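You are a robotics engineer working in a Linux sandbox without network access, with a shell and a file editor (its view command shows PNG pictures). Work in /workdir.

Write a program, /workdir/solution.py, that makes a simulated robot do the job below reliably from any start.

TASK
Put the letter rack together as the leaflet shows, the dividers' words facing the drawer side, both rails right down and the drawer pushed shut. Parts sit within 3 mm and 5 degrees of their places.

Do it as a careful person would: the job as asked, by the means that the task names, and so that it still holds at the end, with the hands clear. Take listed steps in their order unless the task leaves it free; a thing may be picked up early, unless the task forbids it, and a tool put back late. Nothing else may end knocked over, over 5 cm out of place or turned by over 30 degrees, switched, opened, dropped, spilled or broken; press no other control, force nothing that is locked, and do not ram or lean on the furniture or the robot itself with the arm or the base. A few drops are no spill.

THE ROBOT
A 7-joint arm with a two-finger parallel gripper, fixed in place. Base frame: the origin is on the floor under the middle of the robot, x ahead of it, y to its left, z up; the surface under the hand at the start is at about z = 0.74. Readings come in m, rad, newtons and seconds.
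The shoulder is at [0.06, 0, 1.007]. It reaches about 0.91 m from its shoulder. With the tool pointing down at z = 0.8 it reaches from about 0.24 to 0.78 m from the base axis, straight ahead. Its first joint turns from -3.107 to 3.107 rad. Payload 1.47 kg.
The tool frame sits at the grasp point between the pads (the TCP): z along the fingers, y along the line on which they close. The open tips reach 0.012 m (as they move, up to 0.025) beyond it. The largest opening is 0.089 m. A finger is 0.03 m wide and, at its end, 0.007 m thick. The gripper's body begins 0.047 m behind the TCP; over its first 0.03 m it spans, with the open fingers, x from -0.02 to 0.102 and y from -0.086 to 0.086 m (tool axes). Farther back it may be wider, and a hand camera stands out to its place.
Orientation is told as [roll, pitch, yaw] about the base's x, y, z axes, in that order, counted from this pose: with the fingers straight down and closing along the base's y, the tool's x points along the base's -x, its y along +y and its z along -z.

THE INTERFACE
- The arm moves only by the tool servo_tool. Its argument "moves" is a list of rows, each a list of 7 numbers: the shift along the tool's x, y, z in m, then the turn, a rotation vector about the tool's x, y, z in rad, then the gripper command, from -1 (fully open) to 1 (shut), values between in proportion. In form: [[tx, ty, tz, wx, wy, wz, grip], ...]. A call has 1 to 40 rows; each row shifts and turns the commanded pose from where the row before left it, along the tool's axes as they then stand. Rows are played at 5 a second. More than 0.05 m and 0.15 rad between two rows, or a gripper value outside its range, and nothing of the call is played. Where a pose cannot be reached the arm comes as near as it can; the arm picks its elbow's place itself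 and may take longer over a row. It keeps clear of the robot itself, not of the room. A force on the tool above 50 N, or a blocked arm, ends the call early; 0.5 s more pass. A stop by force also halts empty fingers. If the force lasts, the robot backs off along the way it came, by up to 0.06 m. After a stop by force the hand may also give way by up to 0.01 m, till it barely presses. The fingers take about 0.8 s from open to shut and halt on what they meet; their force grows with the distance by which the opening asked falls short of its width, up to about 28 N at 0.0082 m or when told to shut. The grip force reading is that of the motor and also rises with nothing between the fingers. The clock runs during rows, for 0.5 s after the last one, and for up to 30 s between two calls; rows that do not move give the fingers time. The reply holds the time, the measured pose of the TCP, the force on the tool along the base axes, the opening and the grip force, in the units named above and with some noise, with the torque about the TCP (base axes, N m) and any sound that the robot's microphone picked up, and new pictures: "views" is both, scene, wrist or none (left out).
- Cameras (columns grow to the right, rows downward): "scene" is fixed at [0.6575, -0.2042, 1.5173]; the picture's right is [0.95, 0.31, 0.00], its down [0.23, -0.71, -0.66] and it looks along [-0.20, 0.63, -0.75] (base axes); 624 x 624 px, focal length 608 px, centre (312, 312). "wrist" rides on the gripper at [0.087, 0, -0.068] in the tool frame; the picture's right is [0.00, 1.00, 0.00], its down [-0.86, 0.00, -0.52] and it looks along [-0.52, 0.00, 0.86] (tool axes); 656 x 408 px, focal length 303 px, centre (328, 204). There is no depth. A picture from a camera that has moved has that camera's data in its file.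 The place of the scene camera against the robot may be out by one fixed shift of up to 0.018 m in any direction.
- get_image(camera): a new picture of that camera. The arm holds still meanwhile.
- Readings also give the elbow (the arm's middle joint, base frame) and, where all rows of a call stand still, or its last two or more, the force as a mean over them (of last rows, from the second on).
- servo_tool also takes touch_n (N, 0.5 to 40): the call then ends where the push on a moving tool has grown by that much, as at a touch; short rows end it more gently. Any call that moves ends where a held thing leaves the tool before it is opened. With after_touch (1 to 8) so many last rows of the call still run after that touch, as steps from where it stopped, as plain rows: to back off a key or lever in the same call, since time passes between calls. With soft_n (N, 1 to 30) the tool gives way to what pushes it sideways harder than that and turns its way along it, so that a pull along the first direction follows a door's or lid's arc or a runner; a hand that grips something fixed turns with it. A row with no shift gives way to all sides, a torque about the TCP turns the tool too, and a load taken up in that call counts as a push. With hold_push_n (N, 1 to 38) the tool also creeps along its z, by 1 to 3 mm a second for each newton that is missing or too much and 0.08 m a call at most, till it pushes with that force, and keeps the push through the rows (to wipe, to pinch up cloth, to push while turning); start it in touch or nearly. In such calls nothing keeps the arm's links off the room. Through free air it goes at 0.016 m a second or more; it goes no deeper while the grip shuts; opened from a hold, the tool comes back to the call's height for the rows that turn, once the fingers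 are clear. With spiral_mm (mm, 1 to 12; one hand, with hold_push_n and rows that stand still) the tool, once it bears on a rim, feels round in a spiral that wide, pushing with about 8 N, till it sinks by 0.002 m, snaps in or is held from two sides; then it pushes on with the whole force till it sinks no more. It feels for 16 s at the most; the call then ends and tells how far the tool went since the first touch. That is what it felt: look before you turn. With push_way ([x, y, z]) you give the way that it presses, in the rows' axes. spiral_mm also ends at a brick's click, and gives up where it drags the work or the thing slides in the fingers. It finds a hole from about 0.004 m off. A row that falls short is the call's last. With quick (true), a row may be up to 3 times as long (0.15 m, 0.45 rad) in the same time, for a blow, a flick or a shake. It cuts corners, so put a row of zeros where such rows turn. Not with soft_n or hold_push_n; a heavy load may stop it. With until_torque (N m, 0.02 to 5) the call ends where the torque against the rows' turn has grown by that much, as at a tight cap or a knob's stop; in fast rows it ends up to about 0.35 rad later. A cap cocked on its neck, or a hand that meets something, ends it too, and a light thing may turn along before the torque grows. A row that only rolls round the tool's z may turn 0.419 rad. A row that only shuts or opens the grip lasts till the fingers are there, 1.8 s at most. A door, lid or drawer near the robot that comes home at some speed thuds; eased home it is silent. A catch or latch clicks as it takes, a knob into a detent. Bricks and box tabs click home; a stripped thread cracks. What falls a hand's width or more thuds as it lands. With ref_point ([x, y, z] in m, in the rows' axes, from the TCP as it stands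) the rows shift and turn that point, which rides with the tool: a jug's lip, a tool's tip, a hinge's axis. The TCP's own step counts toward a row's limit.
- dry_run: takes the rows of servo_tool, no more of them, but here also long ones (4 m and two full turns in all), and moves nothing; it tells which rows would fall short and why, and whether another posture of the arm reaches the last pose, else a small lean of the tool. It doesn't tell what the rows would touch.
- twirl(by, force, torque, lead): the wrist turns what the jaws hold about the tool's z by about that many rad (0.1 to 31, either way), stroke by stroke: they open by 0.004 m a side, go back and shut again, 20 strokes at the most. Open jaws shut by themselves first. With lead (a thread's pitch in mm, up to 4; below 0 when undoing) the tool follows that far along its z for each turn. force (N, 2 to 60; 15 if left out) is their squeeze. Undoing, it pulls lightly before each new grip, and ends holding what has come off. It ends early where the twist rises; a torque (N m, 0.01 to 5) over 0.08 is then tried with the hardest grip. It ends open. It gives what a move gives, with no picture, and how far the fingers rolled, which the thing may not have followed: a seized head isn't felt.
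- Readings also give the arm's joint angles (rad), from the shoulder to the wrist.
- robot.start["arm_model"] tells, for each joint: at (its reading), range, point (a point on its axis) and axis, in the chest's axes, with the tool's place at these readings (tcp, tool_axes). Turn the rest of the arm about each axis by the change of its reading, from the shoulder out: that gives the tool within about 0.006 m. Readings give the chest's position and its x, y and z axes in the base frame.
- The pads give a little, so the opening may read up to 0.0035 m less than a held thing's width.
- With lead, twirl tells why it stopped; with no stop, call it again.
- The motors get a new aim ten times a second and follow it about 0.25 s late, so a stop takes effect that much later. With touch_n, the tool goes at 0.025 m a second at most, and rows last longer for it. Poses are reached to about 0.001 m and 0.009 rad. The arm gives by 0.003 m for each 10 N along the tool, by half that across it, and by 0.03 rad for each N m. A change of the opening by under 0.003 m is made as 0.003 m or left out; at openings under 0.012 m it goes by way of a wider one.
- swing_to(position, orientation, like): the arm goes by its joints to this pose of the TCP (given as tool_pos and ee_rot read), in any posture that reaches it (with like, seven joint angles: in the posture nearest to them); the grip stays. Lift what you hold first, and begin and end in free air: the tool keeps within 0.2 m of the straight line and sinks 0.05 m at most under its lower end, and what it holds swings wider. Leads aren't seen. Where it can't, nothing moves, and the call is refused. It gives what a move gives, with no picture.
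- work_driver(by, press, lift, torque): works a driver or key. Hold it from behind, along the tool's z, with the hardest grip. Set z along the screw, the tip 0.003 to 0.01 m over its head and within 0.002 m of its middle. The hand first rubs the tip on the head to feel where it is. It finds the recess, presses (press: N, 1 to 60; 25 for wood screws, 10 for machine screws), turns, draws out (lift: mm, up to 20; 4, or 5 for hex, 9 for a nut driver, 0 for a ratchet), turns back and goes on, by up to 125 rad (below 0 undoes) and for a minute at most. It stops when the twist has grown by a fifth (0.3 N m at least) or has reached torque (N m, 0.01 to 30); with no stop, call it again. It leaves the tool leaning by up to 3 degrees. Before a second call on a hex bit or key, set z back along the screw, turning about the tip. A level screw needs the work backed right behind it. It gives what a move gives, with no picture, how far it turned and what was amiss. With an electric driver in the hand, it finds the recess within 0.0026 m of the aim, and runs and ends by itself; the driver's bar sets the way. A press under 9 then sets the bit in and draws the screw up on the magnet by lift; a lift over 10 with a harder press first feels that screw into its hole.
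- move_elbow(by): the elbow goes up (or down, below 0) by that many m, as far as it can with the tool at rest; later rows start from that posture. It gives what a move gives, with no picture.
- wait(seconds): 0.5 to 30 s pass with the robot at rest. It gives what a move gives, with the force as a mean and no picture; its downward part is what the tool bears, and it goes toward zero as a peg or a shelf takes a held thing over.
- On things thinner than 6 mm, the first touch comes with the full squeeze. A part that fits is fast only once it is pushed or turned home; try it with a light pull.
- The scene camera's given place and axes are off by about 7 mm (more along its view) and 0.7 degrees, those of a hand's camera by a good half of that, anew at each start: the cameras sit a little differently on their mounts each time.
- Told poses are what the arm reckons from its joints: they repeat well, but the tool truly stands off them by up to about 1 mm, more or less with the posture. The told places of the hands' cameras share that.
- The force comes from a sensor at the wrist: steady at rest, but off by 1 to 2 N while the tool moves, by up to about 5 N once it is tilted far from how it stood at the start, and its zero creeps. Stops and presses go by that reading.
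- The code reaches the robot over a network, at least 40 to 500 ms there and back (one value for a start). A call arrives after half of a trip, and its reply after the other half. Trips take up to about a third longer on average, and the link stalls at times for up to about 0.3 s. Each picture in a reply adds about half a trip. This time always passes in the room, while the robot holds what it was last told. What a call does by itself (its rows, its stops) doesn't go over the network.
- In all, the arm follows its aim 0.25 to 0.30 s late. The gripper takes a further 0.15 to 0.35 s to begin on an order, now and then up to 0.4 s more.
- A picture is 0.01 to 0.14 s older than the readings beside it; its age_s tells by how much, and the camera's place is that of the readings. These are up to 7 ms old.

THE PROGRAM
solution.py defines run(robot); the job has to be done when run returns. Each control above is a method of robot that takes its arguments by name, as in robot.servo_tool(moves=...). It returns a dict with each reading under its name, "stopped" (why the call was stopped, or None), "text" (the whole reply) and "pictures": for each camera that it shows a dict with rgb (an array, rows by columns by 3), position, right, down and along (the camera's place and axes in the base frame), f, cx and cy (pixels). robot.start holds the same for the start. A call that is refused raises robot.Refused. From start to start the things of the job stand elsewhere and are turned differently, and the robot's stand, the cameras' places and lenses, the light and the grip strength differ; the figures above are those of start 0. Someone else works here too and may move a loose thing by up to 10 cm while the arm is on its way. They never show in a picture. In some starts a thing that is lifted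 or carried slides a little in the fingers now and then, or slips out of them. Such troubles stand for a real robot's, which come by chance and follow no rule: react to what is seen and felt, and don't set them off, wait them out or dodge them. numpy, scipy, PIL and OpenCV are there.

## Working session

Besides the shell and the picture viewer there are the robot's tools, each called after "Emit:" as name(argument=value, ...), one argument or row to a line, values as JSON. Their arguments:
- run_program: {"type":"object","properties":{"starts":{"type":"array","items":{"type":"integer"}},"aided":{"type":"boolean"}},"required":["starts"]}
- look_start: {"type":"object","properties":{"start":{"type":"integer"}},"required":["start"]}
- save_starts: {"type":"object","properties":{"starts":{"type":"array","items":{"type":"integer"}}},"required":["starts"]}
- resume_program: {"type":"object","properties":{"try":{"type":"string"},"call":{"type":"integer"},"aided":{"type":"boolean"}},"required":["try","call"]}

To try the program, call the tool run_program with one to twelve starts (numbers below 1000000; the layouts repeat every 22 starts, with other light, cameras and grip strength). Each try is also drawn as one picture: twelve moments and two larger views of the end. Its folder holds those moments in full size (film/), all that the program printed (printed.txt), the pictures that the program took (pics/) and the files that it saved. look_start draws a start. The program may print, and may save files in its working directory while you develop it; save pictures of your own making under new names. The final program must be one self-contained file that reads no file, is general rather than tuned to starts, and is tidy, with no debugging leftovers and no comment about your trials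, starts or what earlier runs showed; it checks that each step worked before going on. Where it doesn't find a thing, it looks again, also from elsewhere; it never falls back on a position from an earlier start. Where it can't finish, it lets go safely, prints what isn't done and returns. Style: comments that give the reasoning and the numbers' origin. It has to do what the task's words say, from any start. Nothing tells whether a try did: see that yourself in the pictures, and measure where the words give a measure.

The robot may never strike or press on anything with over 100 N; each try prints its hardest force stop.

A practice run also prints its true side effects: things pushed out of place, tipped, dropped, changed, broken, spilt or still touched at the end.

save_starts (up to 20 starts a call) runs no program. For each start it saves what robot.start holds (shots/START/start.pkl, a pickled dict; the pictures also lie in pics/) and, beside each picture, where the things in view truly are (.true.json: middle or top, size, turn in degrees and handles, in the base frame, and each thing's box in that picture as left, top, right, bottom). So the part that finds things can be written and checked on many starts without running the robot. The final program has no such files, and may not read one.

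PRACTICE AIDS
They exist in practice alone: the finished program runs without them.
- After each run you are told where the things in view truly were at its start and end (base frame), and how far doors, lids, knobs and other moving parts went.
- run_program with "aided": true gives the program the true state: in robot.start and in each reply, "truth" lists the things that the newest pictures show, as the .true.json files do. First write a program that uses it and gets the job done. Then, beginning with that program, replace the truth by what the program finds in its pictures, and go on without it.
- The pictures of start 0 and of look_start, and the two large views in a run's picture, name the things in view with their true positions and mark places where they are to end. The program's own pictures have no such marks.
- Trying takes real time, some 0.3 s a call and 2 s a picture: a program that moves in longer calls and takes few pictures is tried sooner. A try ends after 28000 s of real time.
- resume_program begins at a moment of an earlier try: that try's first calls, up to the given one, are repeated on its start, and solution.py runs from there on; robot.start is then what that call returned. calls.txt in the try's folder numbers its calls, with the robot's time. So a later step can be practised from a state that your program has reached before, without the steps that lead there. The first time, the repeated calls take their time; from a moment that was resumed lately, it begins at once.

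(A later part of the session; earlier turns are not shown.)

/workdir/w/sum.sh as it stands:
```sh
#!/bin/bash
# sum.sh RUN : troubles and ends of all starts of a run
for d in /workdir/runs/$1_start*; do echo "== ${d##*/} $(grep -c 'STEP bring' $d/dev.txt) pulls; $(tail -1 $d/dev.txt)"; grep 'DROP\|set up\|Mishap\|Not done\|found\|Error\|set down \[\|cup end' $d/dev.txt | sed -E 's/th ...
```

View /workdir/runs/039_start119/pics/000_scene.png

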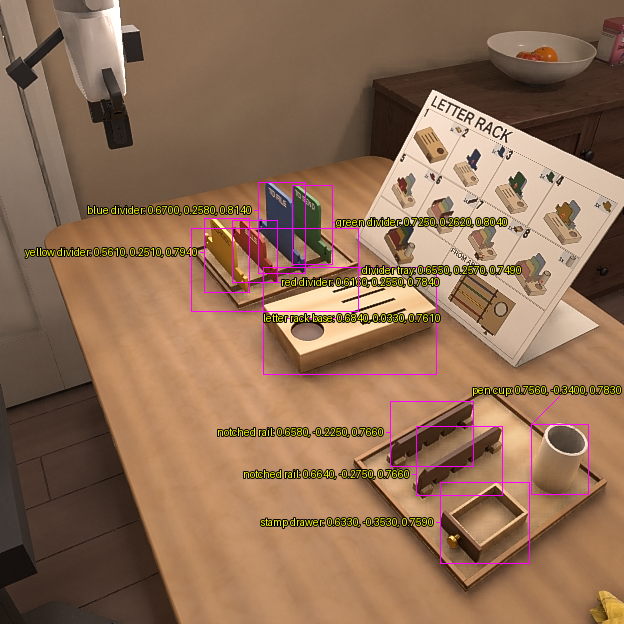

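View /workdir/w/o.png

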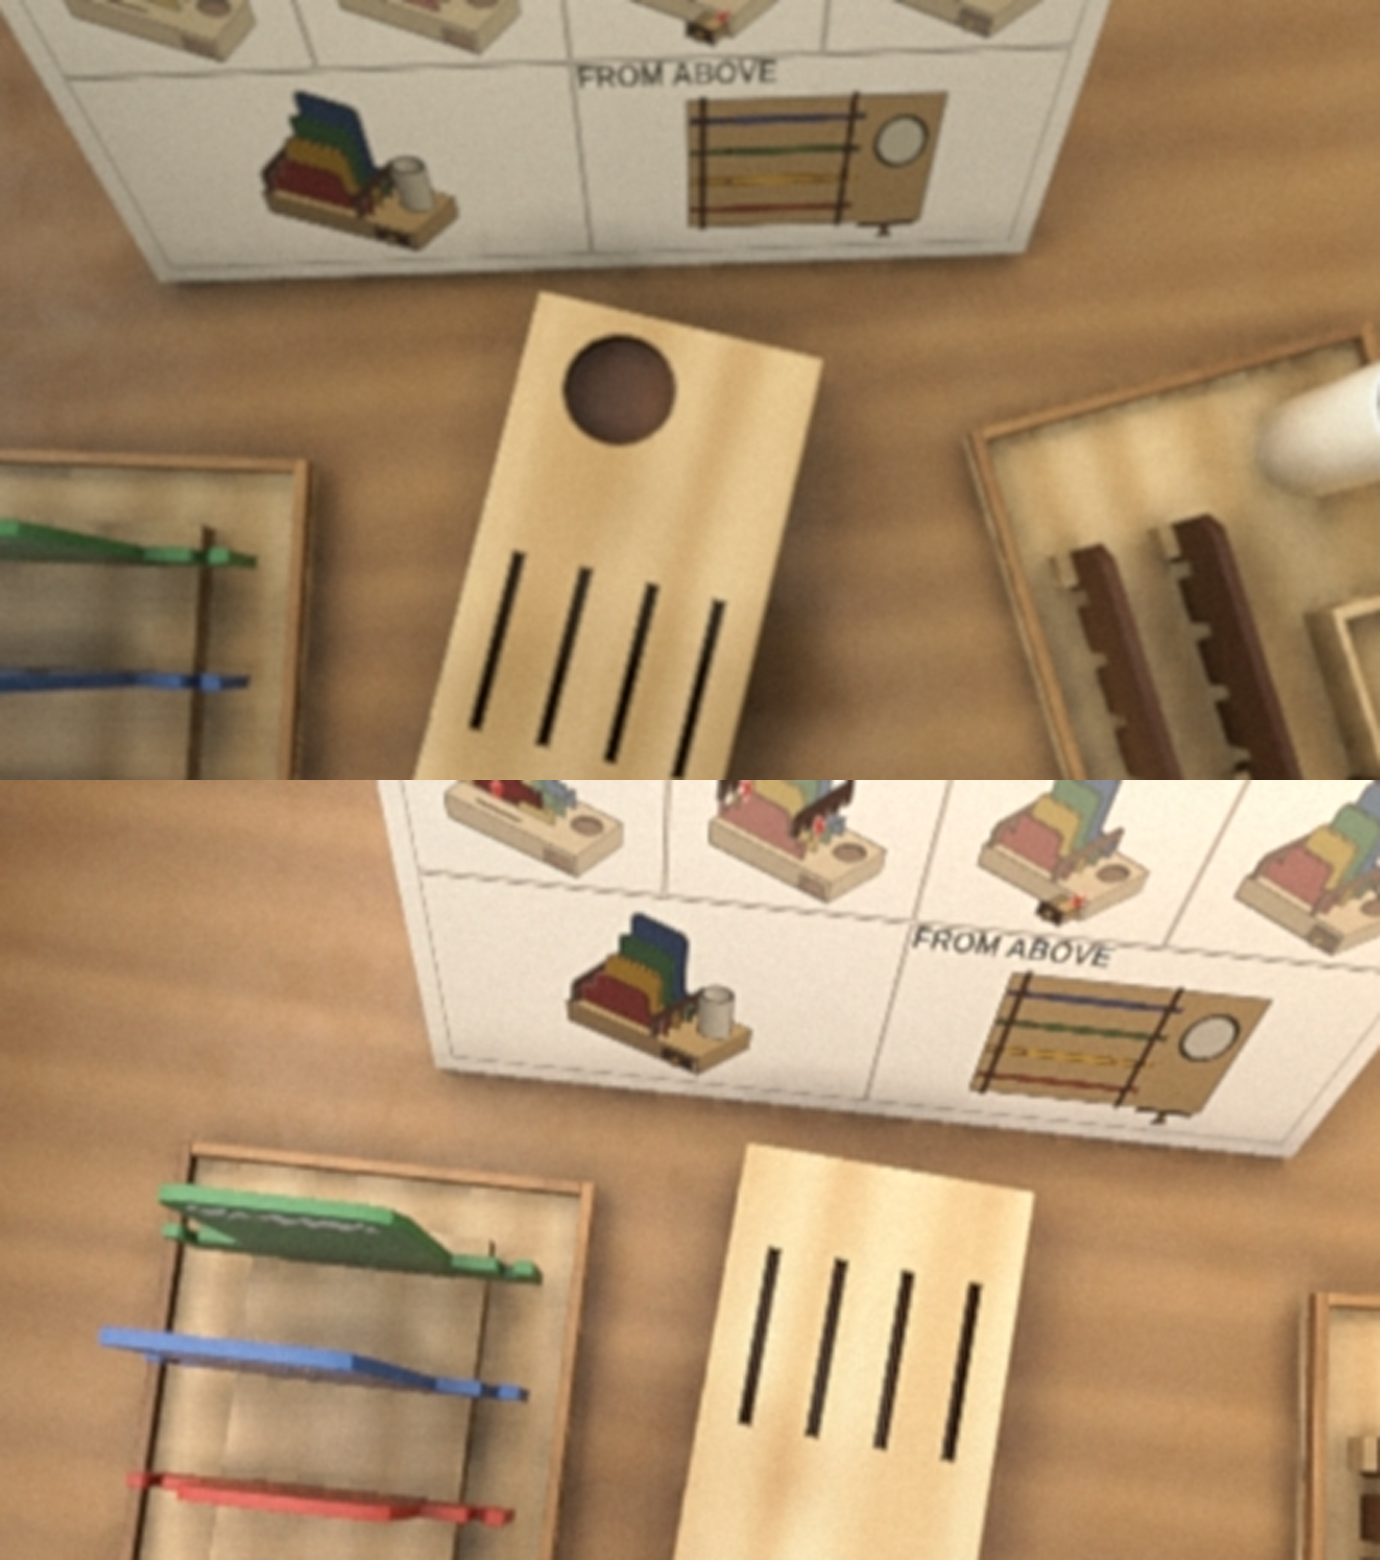

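Emit:
run_program(
  starts=[124,125,126,127,128,129,130,131,132,133,134,135],
)

```text
start 124: the program ran to its end; ended at 929 s after 394 calls; force stops 0; side effects: none; picture: runs/040_start124/film.png
truly, at the start (base frame, m): letter rack base middle [0.641, 0.045, 0.761], turned 166.0 degrees; red divider middle [0.631, 0.311, 0.784], turned -76.0 degrees; yellow divider middle [0.578, 0.297, 0.794], turned -76.0 degrees; green divider middle [0.738, 0.337, 0.804], turned -76.0 degrees; blue divider middle [0.684, 0.324, 0.814], turned -76.0 degrees; notched rail middle [0.67, -0.182, 0.766], turned -3.0 degrees; notched rail middle [0.667, -0.232, 0.766], turned -3.0 degrees; pen cup middle [0.749, -0.311, 0.783], turned -93.0 degrees; stamp drawer middle [0.625, -0.305, 0.759], turned -93.0 degrees; fittings tray middle [0.681, -0.253, 0.749], turned -93.0 degrees
truly, at the end (base frame, m): letter rack base middle [0.598, -0.025, 0.761], turned -164.0 degrees; red divider middle [0.619, 0.028, 0.807], turned -165.0 degrees; yellow divider middle [0.627, -0.001, 0.817], turned -165.0 degrees; green divider middle [0.635, -0.03, 0.827], turned -165.0 degrees; blue divider middle [0.643, -0.058, 0.837], turned -164.0 degrees; notched rail middle [0.563, -0.034, 0.802], turned 106.0 degrees; notched rail middle [0.699, 0.003, 0.802], turned 105.0 degrees; pen cup middle [0.521, -0.066, 0.812], turned -73.0 degrees; stamp drawer middle [0.507, -0.015, 0.761], turned -164.0 degrees; fittings tray middle [0.681, -0.253, 0.749], turned -93.0 degrees

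start 125: the program ran to its end; ended at 773 s after 307 calls; force stops 0; side effects: none; picture: runs/040_start125/film.png
truly, at the start (base frame, m): letter rack base middle [0.537, 0.416, 0.761], turned -123.0 degrees; red divider middle [0.32, 0.573, 0.784], turned -49.0 degrees; yellow divider middle [0.279, 0.537, 0.794], turned -49.0 degrees; green divider middle [0.402, 0.646, 0.804], turned -49.0 degrees; blue divider middle [0.361, 0.609, 0.814], turned -49.0 degrees; notched rail middle [0.656, 0.259, 0.766], turned 52.0 degrees; notched rail middle [0.695, 0.228, 0.766], turned 52.0 degrees; pen cup middle [0.807, 0.249, 0.783], turned -38.0 degrees; stamp drawer middle [0.73, 0.151, 0.759], turned -38.0 degrees; divider tray middle [0.35, 0.599, 0.749], turned -49.0 degrees
truly, at the end (base frame, m): letter rack base middle [0.512, 0.326, 0.761], turned -120.0 degrees; red divider middle [0.491, 0.379, 0.807], turned -120.0 degrees; yellow divider middle [0.517, 0.364, 0.817], turned -120.0 degrees; green divider middle [0.543, 0.349, 0.827], turned -120.0 degrees; blue divider middle [0.569, 0.334, 0.837], turned -120.0 degrees; notched rail middle [0.495, 0.295, 0.802], turned 150.0 degrees; notched rail middle [0.565, 0.417, 0.802], turned -30.0 degrees; pen cup middle [0.487, 0.242, 0.812], turned -33.0 degrees; stamp drawer middle [0.44, 0.27, 0.761], turned -120.0 degrees; fittings tray middle [0.72, 0.228, 0.749], turned -38.0 degrees

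start 126: the program ran to its end; ended at 769 s after 338 calls; force stops 0; side effects: none; picture: runs/040_start126/film.png
truly, at the start (base frame, m): letter rack base middle [0.469, 0.467, 0.761], turned -33.0 degrees; red divider middle [0.237, 0.64, 0.784], turned -46.0 degrees; yellow divider middle [0.197, 0.601, 0.794], turned -46.0 degrees; green divider middle [0.315, 0.717, 0.804], turned -46.0 degrees; blue divider middle [0.276, 0.678, 0.814], turned -46.0 degrees; notched rail middle [0.64, 0.326, 0.766], turned 40.0 degrees; notched rail middle [0.672, 0.287, 0.766], turned 40.0 degrees; pen cup middle [0.785, 0.283, 0.783], turned -50.0 degrees; stamp drawer middle [0.69, 0.204, 0.759], turned -50.0 degrees; divider tray middle [0.265, 0.668, 0.749], turned -46.0 degrees
truly, at the end (base frame, m): letter rack base middle [0.441, 0.402, 0.761], turned -64.0 degrees; red divider middle [0.386, 0.414, 0.807], turned -65.0 degrees; yellow divider middle [0.413, 0.427, 0.817], turned -65.0 degrees; green divider middle [0.44, 0.44, 0.827], turned -65.0 degrees; blue divider middle [0.467, 0.453, 0.837], turned -65.0 degrees; notched rail middle [0.396, 0.497, 0.802], turned -155.0 degrees; notched rail middle [0.456, 0.371, 0.802], turned 25.0 degrees; pen cup middle [0.496, 0.334, 0.812], turned -41.0 degrees; stamp drawer middle [0.447, 0.311, 0.761], turned -64.0 degrees; fittings tray middle [0.696, 0.281, 0.749], turned -50.0 degrees

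start 127: the program ran to its end; ended at 1461 s after 590 calls; force stops 0; side effects: none; picture: runs/040_start127/film.png
truly, at the start (base frame, m): letter rack base middle [0.513, 0.386, 0.761], turned 66.0 degrees; red divider middle [0.296, 0.573, 0.784], turned -53.0 degrees; yellow divider middle [0.252, 0.54, 0.794], turned -53.0 degrees; green divider middle [0.384, 0.638, 0.804], turned -53.0 degrees; blue divider middle [0.34, 0.606, 0.814], turned -53.0 degrees; notched rail middle [0.672, 0.249, 0.766], turned 47.0 degrees; notched rail middle [0.709, 0.215, 0.766], turned 47.0 degrees; pen cup middle [0.822, 0.227, 0.783], turned -43.0 degrees; stamp drawer middle [0.738, 0.135, 0.759], turned -43.0 degrees; divider tray middle [0.328, 0.597, 0.749], turned -53.0 degrees
truly, at the end (base frame, m): letter rack base middle [0.425, 0.183, 0.761], turned -159.0 degrees; red divider middle [0.441, 0.238, 0.807], turned -159.0 degrees; yellow divider middle [0.452, 0.21, 0.817], turned -159.0 degrees; green divider middle [0.463, 0.182, 0.827], turned -159.0 degrees; blue divider middle [0.474, 0.154, 0.837], turned -159.0 degrees; notched rail middle [0.392, 0.17, 0.802], turned 111.0 degrees; notched rail middle [0.522, 0.223, 0.816], turned 111.0 degrees; pen cup middle [0.353, 0.134, 0.812], turned -40.0 degrees; stamp drawer middle [0.333, 0.184, 0.761], turned -159.0 degrees

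start 128: the program ran to its end; ended at 776 s after 324 calls; force stops 0; side effects: none; picture: runs/040_start128/film.png
truly, at the start (base frame, m): letter rack base middle [0.547, 0.423, 0.761], turned -111.0 degrees; red divider middle [0.306, 0.569, 0.784], turned -33.0 degrees; yellow divider middle [0.276, 0.523, 0.794], turned -33.0 degrees; green divider middle [0.366, 0.662, 0.804], turned -33.0 degrees; blue divider middle [0.336, 0.616, 0.814], turned -33.0 degrees; notched rail middle [0.672, 0.284, 0.766], turned 40.0 degrees; notched rail middle [0.704, 0.246, 0.766], turned 40.0 degrees; pen cup middle [0.817, 0.243, 0.783], turned -50.0 degrees; stamp drawer middle [0.722, 0.163, 0.759], turned -50.0 degrees; divider tray middle [0.328, 0.603, 0.749], turned -33.0 degrees
truly, at the end (base frame, m): letter rack base middle [0.512, 0.336, 0.761], turned -118.0 degrees; red divider middle [0.489, 0.388, 0.807], turned -118.0 degrees; yellow divider middle [0.516, 0.374, 0.817], turned -118.0 degrees; green divider middle [0.542, 0.36, 0.827], turned -118.0 degrees; blue divider middle [0.568, 0.346, 0.837], turned -118.0 degrees; notched rail middle [0.496, 0.305, 0.802], turned 152.0 degrees; notched rail middle [0.562, 0.428, 0.802], turned -28.0 degrees; pen cup middle [0.49, 0.252, 0.812], turned -44.0 degrees; stamp drawer middle [0.442, 0.277, 0.761], turned -118.0 degrees; fittings tray middle [0.728, 0.24, 0.749], turned -50.0 degrees

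start 129: the program ran to its end; ended at 765 s after 304 calls; force stops 0; side effects: none; picture: runs/040_start129/film.png
truly, at the start (base frame, m): letter rack base middle [0.591, 0.392, 0.761], turned -138.0 degrees; red divider middle [0.325, 0.556, 0.784], turned -41.0 degrees; yellow divider middle [0.289, 0.515, 0.794], turned -41.0 degrees; green divider middle [0.397, 0.639, 0.804], turned -41.0 degrees; blue divider middle [0.361, 0.598, 0.814], turned -41.0 degrees; notched rail middle [0.682, 0.267, 0.766], turned 46.0 degrees; notched rail middle [0.718, 0.233, 0.766], turned 46.0 degrees; pen cup middle [0.831, 0.242, 0.783], turned -44.0 degrees; stamp drawer middle [0.745, 0.153, 0.759], turned -44.0 degrees
truly, at the end (base frame, m): letter rack base middle [0.53, 0.297, 0.761], turned -130.0 degrees; red divider middle [0.518, 0.353, 0.807], turned -130.0 degrees; yellow divider middle [0.541, 0.334, 0.817], turned -130.0 degrees; green divider middle [0.564, 0.314, 0.827], turned -130.0 degrees; blue divider middle [0.586, 0.295, 0.837], turned -130.0 degrees; notched rail middle [0.507, 0.271, 0.802], turned 140.0 degrees; notched rail middle [0.597, 0.377, 0.802], turned -40.0 degrees; pen cup middle [0.49, 0.219, 0.812], turned -31.0 degrees; stamp drawer middle [0.449, 0.255, 0.761], turned -130.0 degrees; fittings tray middle [0.743, 0.23, 0.749], turned -44.0 degrees

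start 130: the program ran to its end; ended at 950 s after 346 calls; force stops 0; side effects: none; picture: runs/040_start130/film.png
truly, at the start (base frame, m): letter rack base middle [0.548, 0.414, 0.761], turned -7.0 degrees; red divider middle [0.32, 0.575, 0.784], turned -20.0 degrees; yellow divider middle [0.301, 0.524, 0.794], turned -20.0 degrees; green divider middle [0.357, 0.679, 0.804], turned -20.0 degrees; blue divider middle [0.338, 0.627, 0.814], turned -20.0 degrees; notched rail middle [0.679, 0.253, 0.766], turned 50.0 degrees; notched rail middle [0.718, 0.221, 0.766], turned 50.0 degrees; pen cup middle [0.83, 0.239, 0.783], turned -40.0 degrees; stamp drawer middle [0.75, 0.143, 0.759], turned -40.0 degrees; divider tray middle [0.333, 0.613, 0.749], turned -20.0 degrees
truly, at the end (base frame, m): letter rack base middle [0.508, 0.334, 0.761], turned -49.0 degrees; red divider middle [0.451, 0.331, 0.807], turned -49.0 degrees; yellow divider middle [0.474, 0.351, 0.817], turned -49.0 degrees; green divider middle [0.496, 0.37, 0.827], turned -49.0 degrees; blue divider middle [0.519, 0.39, 0.837], turned -49.0 degrees; notched rail middle [0.531, 0.308, 0.802], turned 41.0 degrees; notched rail middle [0.439, 0.413, 0.802], turned 41.0 degrees; pen cup middle [0.579, 0.283, 0.812], turned -24.0 degrees; stamp drawer middle [0.539, 0.248, 0.761], turned -49.0 degrees; fittings tray middle [0.743, 0.22, 0.749], turned -40.0 degrees; leaflet middle [0.765, 0.573, 0.873], turned -48.0 degrees

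start 131: the program ran to its end; ended at 720 s after 306 calls; force stops 0; side effects: none; picture: runs/040_start131/film.png
truly, at the start (base frame, m): letter rack base middle [0.616, 0.422, 0.761], turned -52.0 degrees; red divider middle [0.324, 0.553, 0.784], turned -48.0 degrees; yellow divider middle [0.283, 0.516, 0.794], turned -48.0 degrees; green divider middle [0.405, 0.627, 0.804], turned -48.0 degrees; blue divider middle [0.365, 0.59, 0.814], turned -48.0 degrees; notched rail middle [0.71, 0.235, 0.766], turned 37.0 degrees; notched rail middle [0.74, 0.195, 0.766], turned 37.0 degrees; pen cup middle [0.853, 0.186, 0.783], turned -53.0 degrees; stamp drawer middle [0.754, 0.112, 0.759], turned -53.0 degrees; divider tray middle [0.353, 0.58, 0.749], turned -48.0 degrees
truly, at the end (base frame, m): letter rack base middle [0.496, 0.335, 0.761], turned -111.0 degrees; red divider middle [0.467, 0.384, 0.807], turned -111.0 degrees; yellow divider middle [0.495, 0.374, 0.817], turned -111.0 degrees; green divider middle [0.523, 0.363, 0.827], turned -111.0 degrees; blue divider middle [0.551, 0.352, 0.837], turned -111.0 degrees; notched rail middle [0.534, 0.434, 0.802], turned -21.0 degrees; notched rail middle [0.484, 0.303, 0.802], turned -21.0 degrees; pen cup middle [0.484, 0.248, 0.812], turned -39.0 degrees; stamp drawer middle [0.434, 0.268, 0.761], turned -111.0 degrees; divider tray middle [0.341, 0.559, 0.749], turned -48.0 degrees; fittings tray middle [0.765, 0.188, 0.749], turned -53.0 degrees

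start 132: the program ran to its end; ended at 688 s after 308 calls; force stops 0; side effects: none; picture: runs/040_start132/film.png
truly, at the start (base frame, m): letter rack base middle [0.561, 0.433, 0.761], turned -20.0 degrees; red divider middle [0.319, 0.574, 0.784], turned -48.0 degrees; yellow divider middle [0.278, 0.537, 0.794], turned -48.0 degrees; green divider middle [0.401, 0.647, 0.804], turned -48.0 degrees; blue divider middle [0.36, 0.61, 0.814], turned -48.0 degrees; notched rail middle [0.665, 0.264, 0.766], turned 42.0 degrees; notched rail middle [0.698, 0.227, 0.766], turned 42.0 degrees; pen cup middle [0.811, 0.227, 0.783], turned -48.0 degrees; stamp drawer middle [0.719, 0.145, 0.759], turned -48.0 degrees; divider tray middle [0.349, 0.6, 0.749], turned -48.0 degrees
truly, at the end (base frame, m): letter rack base middle [0.487, 0.35, 0.761], turned -74.0 degrees; red divider middle [0.434, 0.37, 0.807], turned -74.0 degrees; yellow divider middle [0.463, 0.379, 0.817], turned -74.0 degrees; green divider middle [0.492, 0.387, 0.827], turned -74.0 degrees; blue divider middle [0.52, 0.396, 0.837], turned -74.0 degrees; notched rail middle [0.497, 0.316, 0.802], turned 16.0 degrees; notched rail middle [0.458, 0.45, 0.802], turned -163.0 degrees; pen cup middle [0.531, 0.273, 0.812], turned -37.0 degrees; stamp drawer middle [0.478, 0.259, 0.761], turned -74.0 degrees; fittings tray middle [0.723, 0.222, 0.749], turned -48.0 degrees; divider tray middle [0.351, 0.599, 0.749], turned -48.0 degrees

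start 133: the program ran to its end; ended at 693 s after 286 calls; force stops 0; side effects: none; picture: runs/040_start133/film.png
truly, at the start (base frame, m): letter rack base middle [0.683, 0.002, 0.761], turned -141.0 degrees; red divider middle [0.618, 0.302, 0.784], turned -106.0 degrees; yellow divider middle [0.565, 0.317, 0.794], turned -106.0 degrees; green divider middle [0.724, 0.272, 0.804], turned -106.0 degrees; blue divider middle [0.671, 0.287, 0.814], turned -106.0 degrees; notched rail middle [0.676, -0.21, 0.766], turned 1.0 degrees; notched rail middle [0.677, -0.26, 0.766], turned 1.0 degrees; pen cup middle [0.763, -0.334, 0.783], turned -89.0 degrees; stamp drawer middle [0.639, -0.336, 0.759], turned -89.0 degrees; divider tray middle [0.656, 0.291, 0.749], turned -106.0 degrees
truly, at the end (base frame, m): letter rack base middle [0.622, -0.031, 0.761], turned -151.0 degrees; red divider middle [0.631, 0.025, 0.807], turned -150.0 degrees; yellow divider middle [0.645, -0.001, 0.817], turned -150.0 degrees; green divider middle [0.66, -0.027, 0.827], turned -150.0 degrees; blue divider middle [0.675, -0.053, 0.837], turned -150.0 degrees; notched rail middle [0.592, -0.048, 0.802], turned 119.0 degrees; notched rail middle [0.713, 0.02, 0.802], turned 119.0 degrees; pen cup middle [0.558, -0.091, 0.812], turned -75.0 degrees; stamp drawer middle [0.532, -0.043, 0.761], turned -151.0 degrees; fittings tray middle [0.692, -0.28, 0.749], turned -89.0 degrees; leaflet middle [0.948, -0.03, 0.873], turned -94.0 degrees; divider tray middle [0.633, 0.284, 0.749], turned -104.0 degrees

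start 134: the program ran to its end; ended at 2316 s after 891 calls; force stops 0; side effects: none; picture: runs/040_start134/film.png
truly, at the start (base frame, m): letter rack base middle [0.536, 0.372, 0.761], turned 56.0 degrees; red divider middle [0.364, 0.519, 0.784], turned -49.0 degrees; yellow divider middle [0.323, 0.483, 0.794], turned -49.0 degrees; green divider middle [0.448, 0.591, 0.804], turned -49.0 degrees; blue divider middle [0.406, 0.555, 0.814], turned -49.0 degrees; notched rail middle [0.716, 0.232, 0.766], turned 31.0 degrees; notched rail middle [0.742, 0.19, 0.766], turned 31.0 degrees; pen cup middle [0.853, 0.169, 0.783], turned -59.0 degrees; stamp drawer middle [0.747, 0.105, 0.759], turned -59.0 degrees
truly, at the end (base frame, m): letter rack base middle [0.465, 0.309, 0.761], turned 65.0 degrees; red divider middle [0.491, 0.258, 0.807], turned 65.0 degrees; yellow divider middle [0.464, 0.271, 0.817], turned 65.0 degrees; green divider middle [0.437, 0.284, 0.827], turned 65.0 degrees; blue divider middle [0.409, 0.297, 0.837], turned 65.0 degrees; notched rail middle [0.717, 0.234, 0.766], turned 31.0 degrees; notched rail middle [0.73, 0.152, 0.755], turned 32.0 degrees; pen cup middle [0.854, 0.17, 0.783], turned -59.0 degrees; stamp drawer middle [0.748, 0.105, 0.759], turned -57.0 degrees; fittings tray middle [0.766, 0.181, 0.749], turned -59.0 degrees

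start 135: the program ran to its end; ended at 826 s after 301 calls; force stops 0; side effects: none; picture: runs/040_start135/film.png
truly, at the start (base frame, m): letter rack base middle [0.528, 0.364, 0.761], turned -140.0 degrees; red divider middle [0.317, 0.56, 0.784], turned -27.0 degrees; yellow divider middle [0.293, 0.511, 0.794], turned -27.0 degrees; green divider middle [0.366, 0.659, 0.804], turned -27.0 degrees; blue divider middle [0.342, 0.61, 0.814], turned -27.0 degrees; notched rail middle [0.664, 0.274, 0.766], turned 45.0 degrees; notched rail middle [0.7, 0.239, 0.766], turned 45.0 degrees; pen cup middle [0.813, 0.245, 0.783], turned -45.0 degrees; stamp drawer middle [0.724, 0.158, 0.759], turned -45.0 degrees; divider tray middle [0.335, 0.596, 0.749], turned -27.0 degrees
truly, at the end (base frame, m): letter rack base middle [0.502, 0.298, 0.761], turned -129.0 degrees; red divider middle [0.49, 0.354, 0.807], turned -129.0 degrees; yellow divider middle [0.513, 0.335, 0.817], turned -129.0 degrees; green divider middle [0.536, 0.316, 0.827], turned -129.0 degrees; blue divider middle [0.56, 0.297, 0.837], turned -129.0 degrees; notched rail middle [0.48, 0.271, 0.802], turned 141.0 degrees; notched rail middle [0.568, 0.38, 0.802], turned 141.0 degrees; pen cup middle [0.464, 0.219, 0.812], turned -33.0 degrees; stamp drawer middle [0.422, 0.253, 0.761], turned -129.0 degrees; fittings tray middle [0.724, 0.235, 0.749], turned -45.0 degrees
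```

```bash
cd /workdir && sed -i 's/\\|cup end//' w/sum.sh && w/sum.sh 040; grep -c UNWIND runs/040_*/dev.txt | tr '\n' ' '
```

```text
== 040_start124 1 pulls; 394 real 1069 cpu 66 sim 929 FINISHED
 29 found blue divider  7.22 0.15
170 Mishap: the yellow divider does not find its way in
177 set down [-0.93 -0.78 7.18 -0.09 -0.16 0.06] [-0.43 -0.12 0.91]
305 Mishap: the drawer does not find its way in
312 set down [-0.56 -0.77 1.01 0.5 0.10 -0.36] [-0.37 0. 0.85]
== 040_start125 1 pulls; 307 real 897 cpu 45 sim 773 FINISHED
== 040_start126 1 pulls; 338 real 897 cpu 55 sim 769 FINISHED
244 Mishap: the fingers met something at the drawer
258 found drawer  5.77 0.44
== 040_start127 5 pulls; 590 real 1589 cpu 239 sim 1461 unfinished
277 Mishap: stopped (stopped in row 12: the held thing left the tool; 
290 found drawer  7.86 15.35
301 set up: stage 0 width 5 [ 3.42 46.6 36.35] [ 0.53 0.70 0.78 -0.13 -0.05 -1.03]
311 Mishap: the fingers missed the drawer
324 found drawer  -0.15 0.09
366 Mishap: the drawer does not find its way in
373 set down [-1.58 -0.19 1.86 -0.09 0.00 -0.13] [-0.15 0.18 0.87]
465 Mishap: the first rail is not in its place
507 Mishap: the first rail is not to be seen
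547 Mishap: the first rail is not to be seen
...
590 Not done: not seen in place: first rail
== 040_start128 1 pulls; 324 real 912 cpu 47 sim 776 FINISHED
 57 Mishap: the blue divider does not find its way in
 64 set down [-2.06 -0.01 6.87 -0.23 0.14 0.11] [-0.17 -0.54 0.85]
== 040_start129 1 pulls; 304 real 872 cpu 57 sim 765 FINISHED
 88 found red divider  7.01 0.06
== 040_start130 2 pulls; 346 real 1043 cpu 61 sim 949 FINISHED
 29 found blue divider  7.24 0.04
126 Mishap: the green divider does not find its way in
133 set down [-0.05 -0.38 7.26 -0.42 -0.18 0.01] [-0.04 0.24 0.47]
== 040_start131 2 pulls; 306 real 883 cpu 54 sim 720 FINISHED
 29 found yellow divider  8.14 0.15
== 040_start132 2 pulls; 308 real 808 cpu 44 sim 688 FINISHED
== 040_start133 1 pulls; 286 real 831 cpu 54 sim 693 FINISHED
== 040_start134 5 pulls; 891 real 2228 cpu 283 sim 2316 unfinished
107 Mishap: the blue divider does not find its way in
114 set down [-0.14 0.14 12.96 -0.02 0.25 -0.22] [-0.01 0.4 0.79]
170 Mishap: the green divider was stopped on its way down
174 Mishap: stopped (stopped in row 16: the held thing left the tool; 
186 found green divider  2.70 66.47
197 set up: stage 1 width 28 [65.91 25.62 26. ] [ 0.17 0.41 0.77 0.56 -0.66 0.14]
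214 set down [ 0.97 -0.01 -0.83 0.05 0.08 -0.13] [ 0.09 -0.01 1.04]
237 found green divider  3.65 89.78
237 set up: stage 1 width 28 [-65.91 25.62 26. ] [ 0.40 0.56 0.76 -0.76 0.21 -1.84]
256 set down [-1.64 0.69 -0.65 -0.1 -0.05 -0.13] [-0.2 0.03 1.02]
269 set up: stage 0 width 6 [-20.45 0. 105.79] [ 0.10 0.44 0.79 0.61 -0.91 0.59]
285 set down [-0.75 0.81 0.96 0.22 -0.18 0.12] [-0.46 -0.03 0.7 ]
311 found green divider  2.91 89.60
311 set up: stage 1 width 28 [65.91 25.62 26. ] [ 0.07 0.43 0.76 0.54 -0.56 0.75]
328 set down [ 3.97 -0.64 -2.01 -0.39 -0.11 0.15] [ 0.15 -0.26 0.53]
341 set up: stage 1 width 6 [87.36 -0. 11.66] [0.13 0.48 0.90 0.00 0.01 2.29]
356 set down [ 1.56 0.81 -0.72 -0.08 -0.03 0.04] [ 0.14 -0.09 0.58]
372 set up: stage 0 width 6 [86.45 -0. 37.79] [ 0.12 0.51 0.88 -1.05 0.32 1.26]
385 Mishap: stopped (stopped in row 4: the held thing left the tool; 
397 found green divider  3.44 89.84
408 set up: stage 1 width 28 [-65.91 -25.62 26. ] [-0.07 0.52 0.76 0.32 -0.72 0.41]
419 Mishap: the green divider did not come up (stopped in row 5: the held thing left the tool; 
432 found green divider  2.30 89.71
443 set up: stage 2 width 80 [-0. 12.93 -7. ] [-0.07 0.59 0.75 0.00 0.00 -1.14]
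459 set down [-0.52 1.61 -0.95 0.11 -0.34 0.23 ] [0.19 0.07 0.66]
475 set up: stage 1 width 28 [-65.91 -25.62 26. ] [-0.16 0.53 0.76 0.72 -0.29 1.24]
492 set down [-1.67 -0.22 0.01 0.01 0.20 0.21] [-0.11 -0.1 0.48]
515 found green divider  3.04 89.79
515 set up: stage 1 width 28 [-61.92 26.39 26. ] [-0.13 0.55 0.76 -0.29 0.53 0.51]
532 set down [-0.90 -1.19 0.54 -0.20 -0.03 -0.17] [ 0.06 -0.07 0.89]
545 set up: stage 0 width 6 [86.45 -0. 37.79] [ 0.03 0.54 0.88 -1.08 0.21 1.37 ]
561 set down [0.20 1.26 1.91 0.16 0.06 0.07] [-0.15 -0.04 1.54]
...
...
891 Not done: not seen in place: first rail, second rail, drawer, pen cup
== 040_start135 1 pulls; 301 real 927 cpu 45 sim 825 FINISHED
runs/040_start124/dev.txt:0 runs/040_start125/dev.txt:0 runs/040_start126/dev.txt:0 runs/040_start127/dev.txt:1 runs/040_start128/dev.txt:0 runs/040_start129/dev.txt:1 runs/040_start130/dev.txt:0 runs/040_start131/dev.txt:0 runs/040_start132/dev.txt:0 runs/040_start133/dev.txt:0 runs/040_start134/dev.txt:0 runs/040_start135/dev.txt:1 
```

```bash
cd /workdir; awk '$1>=205 && $1<=510' runs/040_start127/dev.txt | grep -v "measure\|pull [0-9]\|left " | cut -c1-150
```

```text
212   took first rail: opening 6.1 [ 0.06 -0.23 -0.49] [-0.61   0.197 -0.353  0.165 -0.017  0.019]
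213 STEP put_rail first rail t 503.1
216     sight 0.85 sag 0.0
218     sight 0.86 sag 0.0
222   in [ 0.602 -0.478  4.559 -0.156  0.703  0.278] None [-0.65  1.48  4.95]
226   pressed 13.187003630471224 True [-0.35 -0.02  1.45]
228   CHECK first rail 0.85 [1.614 0.458 0.6   0.159 0.631 0.468]
228 STEP fetch second rail t 540.1
228   room 3.0 [ 0.407  0.694  0.795 -0.024 -0.012  0.417]
239   took second rail: opening 6.1 [-0.09 -0.46 -0.5 ] [ 0.146 -0.459  0.235  0.366  0.05  -0.198]
240 STEP put_rail second rail t 562.7
243     sight 0.71 sag 0.0
245     sight 0.88 sag 0.0
257   in [ 0.063  0.367  0.281  0.042 -0.142 -0.298] None [ 0.08  0.04 -0.13]
261   pressed 0.6121224346540544 False [-0.89 -1.64 10.13]
263   CHECK second rail 0.91 [ 0.284 -0.349  0.094  0.166  0.032  0.238]
263 STEP fetch drawer t 623.4
263   room 4.3 [ 0.184  0.682  0.78   0.205 -0.283  0.627]
274   took drawer: opening 50.0 [-0.08 -0.43 -0.37] [-0.666 -0.402 -0.015  0.114 -0.011  0.238]
275 STEP put_drawer drawer t 647.8
278   LOSE drawer held [663.923 330.202  71.303]
279 STEP find_drawer drawer t 662.9
290   confirm drawer: [0.48 0.48 0.43 0.32] 0.59 0.83
290   found drawer [-11.078 -12.86  -63.436] 7.86639640797604 15.356500610380017
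290 STEP review t 680.8
301 STEP fetch drawer t 706.6
301   set up: stage 0 width 5 [ 3.423 46.6   36.357] [ 0.536  0.709  0.782 -0.139 -0.057 -1.037]
311   took drawer: opening 0.0 [-0.06 -0.23 -0.55] [-0.066  0.071  0.167 -0.048  0.035  0.14 ]
311   LOSE drawer  [653.074 316.842   8.003]
311 Mishap: the fingers missed the drawer
313 STEP find_drawer drawer t 733.4
324   confirm drawer: [0.5  0.43 0.33 0.29] 0.58 0.87
324   found drawer [-69.645  32.789  -8.159] -0.1564049507130072 0.090968721416862
324 STEP review t 753.6
335 STEP fetch drawer t 778.9
335   room 4.3 [ 0.583  0.618  0.774  0.07  -0.342  0.201]
345   took drawer: opening 50.0 [-0.32 -0.62 -0.43] [ 0.239 -0.364  0.566 -0.122 -0.18   0.189]
346 STEP put_drawer drawer t 803.8
349     sight 0.77 sag 3.9
351     sight 0.80 sag 0.0
366 Mishap: the drawer does not find its way in
368 STEP set_down drawer t 859.1
368   set down at [0.411 0.374 0.738] 0.0 [ 0.842  0.505  0.777 -0.344 -0.213 -1.016]
373   set down [-1.58  -0.196  1.864 -0.098  0.001 -0.135] [-0.15  0.18  0.87]
376   took drawer: opening 50.0 [-0.31  0.01 -0.67] [-0.373 -1.048 -0.12   0.     0.    -0.   ]
378 STEP review t 886.0
389 STEP fetch drawer t 905.1
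389   room 4.3 [ 0.842  0.507  0.774 -0.296 -0.182 -1.019]
399   took drawer: opening 50.0 [-0.28 -0.39 -0.66] [ 0.271 -0.081  0.337  0.258  0.058 -0.065]
400 STEP put_drawer drawer t 930.3
403     sight 0.85 sag 7.7
405     sight 0.85 sag 0.0
419   entered [  0.693 -73.685  -0.58    0.007   0.087  -0.07 ] [0.41 0.38 0.31]
420   in [  0.794 -45.913   0.567  -0.508   0.193   0.087] False [-0.74  1.71  3.52]
422 STEP shut_drawer drawer t 970.0
427   shut [ 0.85  -0.412 -1.162  0.12  -0.423  0.012] True [-0.04 -0.49  0.72]
432   CHECK drawer 0.92 [-0.49   0.184 -0.079  0.174 -0.003 -0.039]
432 STEP fetch pen cup t 995.3
432   room 5.0 [ 0.286  0.793  0.812  0.    -0.35  -0.   ]
440     cup end 1 facing 0.90 rim 0.551
440     cup end 1 facing 0.98 rim 0.873
442   took pen cup: opening 48.1 [-0.36 -0.3  -0.59] [-0.341 -0.482 -0.12  -0.117 -0.001 -0.117]
443 STEP put_cup pen cup t 1018.2
446     sight 0.85 sag 0.0
448     sight 0.89 sag 0.0
454   in [ 0.341  0.278  0.72   0.23   0.144 -0.013] True [-0.24  0.03  1.9 ]
457   CHECK pen cup 0.94 [-0.116  0.094  1.095  0.021 -0.073  0.   ]
457 STEP check_all t 1070.0
465   CHECK blue divider 0.83 [-0.132  0.271  0.06  -0.061 -0.083 -0.221]
465   CHECK green divider 0.85 [-0.046  0.064  0.299 -0.087  0.118 -0.094]
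465   CHECK yellow divider 0.85 [ 0.133 -0.598  1.012 -0.033  0.167  0.146]
465   CHECK red divider 0.88 [ 0.123 -0.186  0.789  0.143  0.231 -0.006]
465   CHECK first rail 0.17 [-0.721  0.572  0.052 -0.042  0.043 -0.376]
465   LOSE first rail  [523.529 221.949  42.735]
465 Mishap: the first rail is not in its place
467 STEP find first rail t 1088.1
471   UNWIND [ 2.475 -0.34  -1.714  1.765 -0.344  1.34  -1.41 ] [ 0.449  0.583  1.027  0.     0.    -0.003]
479   confirm first rail: [0.21 0.2  0.15 0.11] 0.24 0.88
497   confirm first rail: [0.1  0.09 0.07 0.07] 0.47 0.22
507   confirm first rail: [0.14 0.13 0.1  0.09] 0.24 0.57
507 Mishap: the first rail is not to be seen
509 STEP find first rail t 1214.7
```

```bash
cd /workdir && awk '$1>=575' runs/040_start134/dev.txt | grep -v "measure\|pull [0-9]\|left \|sight\|STEP review\|CHECK\|STEP shift\|tray shifted" | cut -c1-150 | tail -62
```

```text
657   room 2.9 [ 0.255  0.669  0.796  0.043 -0.166  0.284]
668   took first rail: opening 6.0 [-0.18  0.03  0.19] [ 0.709 -0.624  0.005 -0.03   0.118  0.085]
669 STEP put_rail first rail t 1712.9
672   LOSE first rail held [741.416 189.459  80.396]
673 STEP find first rail t 1721.9
684   confirm first rail: [0.67 0.66 0.32 0.25] 0.76 0.88
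684   found first rail [-13.359  -9.385 -62.056] 18.339386714068983 94.20054374452249
695 STEP fetch first rail t 1769.1
695   push out [-112.763  -41.042    0.   ] 18.999999999999904 [ 0.25   0.775  0.784  0.    -0.4   -2.   ]
702   pushed [-58.208 -21.252  -2.306] stopped in row 15: the force on the tool changed by as much as was asked; the commanded pose now lies on the ro
702   LOSE first rail  [699.456 169.09   20.524]
702 Mishap: the hand could not get at the first rail
704 STEP find first rail t 1799.3
715   confirm first rail: [0.65 0.65 0.35 0.2 ] 0.75 0.86
715   found first rail [28.487 11.296 -2.47 ] 18.05410026679677 93.36068736243983
726 STEP fetch first rail t 1850.5
726   push out [-112.763  -41.042    0.   ] 18.999999999999904 [ 0.251  0.776  0.784 -0.    -0.4   -2.   ]
733   pushed [-54.441 -19.734  -2.506] stopped in row 14: the force on the tool changed by as much as was asked; the commanded pose now lies on the ro
733   LOSE first rail  [701.449 170.114  18.489]
733 Mishap: the hand could not get at the first rail
735 STEP find first rail t 1880.8
746   confirm first rail: [0.69 0.69 0.36 0.25] 0.76 0.91
746   found first rail [26.416 10.091 -0.87 ] 17.619590294343233 93.71903897347106
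757 STEP fetch first rail t 1931.0
757   push out [-112.763  -41.042    0.   ] 18.999999999999904 [ 0.251  0.775  0.784  0.    -0.4   -2.   ]
764   pushed [-42.616 -15.554  -3.606] stopped in row 11: the force on the tool changed by as much as was asked; the commanded pose now lies on the ro
764   LOSE first rail  [706.846 172.199  18.496]
764 Mishap: the hand could not get at the first rail
766 STEP find first rail t 1960.5
777   confirm first rail: [0.66 0.66 0.35 0.24] 0.75 0.88
777   found first rail [20.979  7.936 -0.56 ] 17.93568595677819 93.80689587716708
788 STEP fetch first rail t 2010.2
788   push out [-122.16   -44.463    0.   ] 18.999999999999904 [ 0.251  0.775  0.784  0.    -0.4   -2.   ]
795   pushed [-55.468 -20.692  -2.306] stopped in row 14: the force on the tool changed by as much as was asked; the commanded pose now lies on the ro
795   LOSE first rail  [700.555 169.652  18.512]
795 Mishap: the hand could not get at the first rail
797 STEP find first rail t 2040.0
808   confirm first rail: [0.67 0.66 0.36 0.36] 0.76 0.88
808   found first rail [27.203 10.384 -0.389] 18.12347762563182 93.64300030957726
819 STEP fetch first rail t 2088.8
819   push out [-112.763  -41.042    0.   ] 18.999999999999904 [ 0.25   0.775  0.784 -0.    -0.4   -2.   ]
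826   pushed [-70.913 -26.908  -1.306] stopped in row 18: the force on the tool changed by as much as was asked; the commanded pose now lies on the ro
826   LOSE first rail  [692.613 166.034  20.143]
826 Mishap: the hand could not get at the first rail
828 STEP find first rail t 2119.6
839   confirm first rail: [0.7  0.68 0.41 0.32] 0.80 0.88
839   found first rail [35.78  13.223  1.936] 22.079036321175803 103.67564051748808
850 STEP fetch first rail t 2169.8
850   push out [-51.962 -30.      0.   ] 11.499999999999954 [ 0.286  0.772  0.788 -0.607 -0.39   1.983]
857   pushed [-19.636 -10.45   -4.689] stopped in row 7: the force on the tool changed by as much as was asked; the commanded pose now lies on the row
857   LOSE first rail  [718.707 173.448  22.789]
857 Mishap: the hand could not get at the first rail
859 STEP find first rail t 2203.4
870   confirm first rail: [0.61 0.52 0.43 0.41] 0.72 0.85
870   found first rail [ 1.387 -6.177 -1.312] 21.47747879581896 108.35819713396612
881 STEP fetch first rail t 2256.0
881   push out [25.712 30.642  0.   ] 18.999999999999904 [ 0.158  0.609  0.795 -0.609 -0.387  1.978]
888   pushed [25.546 29.869 -4.189] None [-0.05  0.12 -0.4 ]
888   LOSE first rail  [733.338 181.733  22.555]
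888 Mishap: the hand could not get at the first rail
891 Not done: not seen in place: first rail, second rail, drawer, pen cup
891 real 2228 cpu 283 sim 2316 unfinished
```

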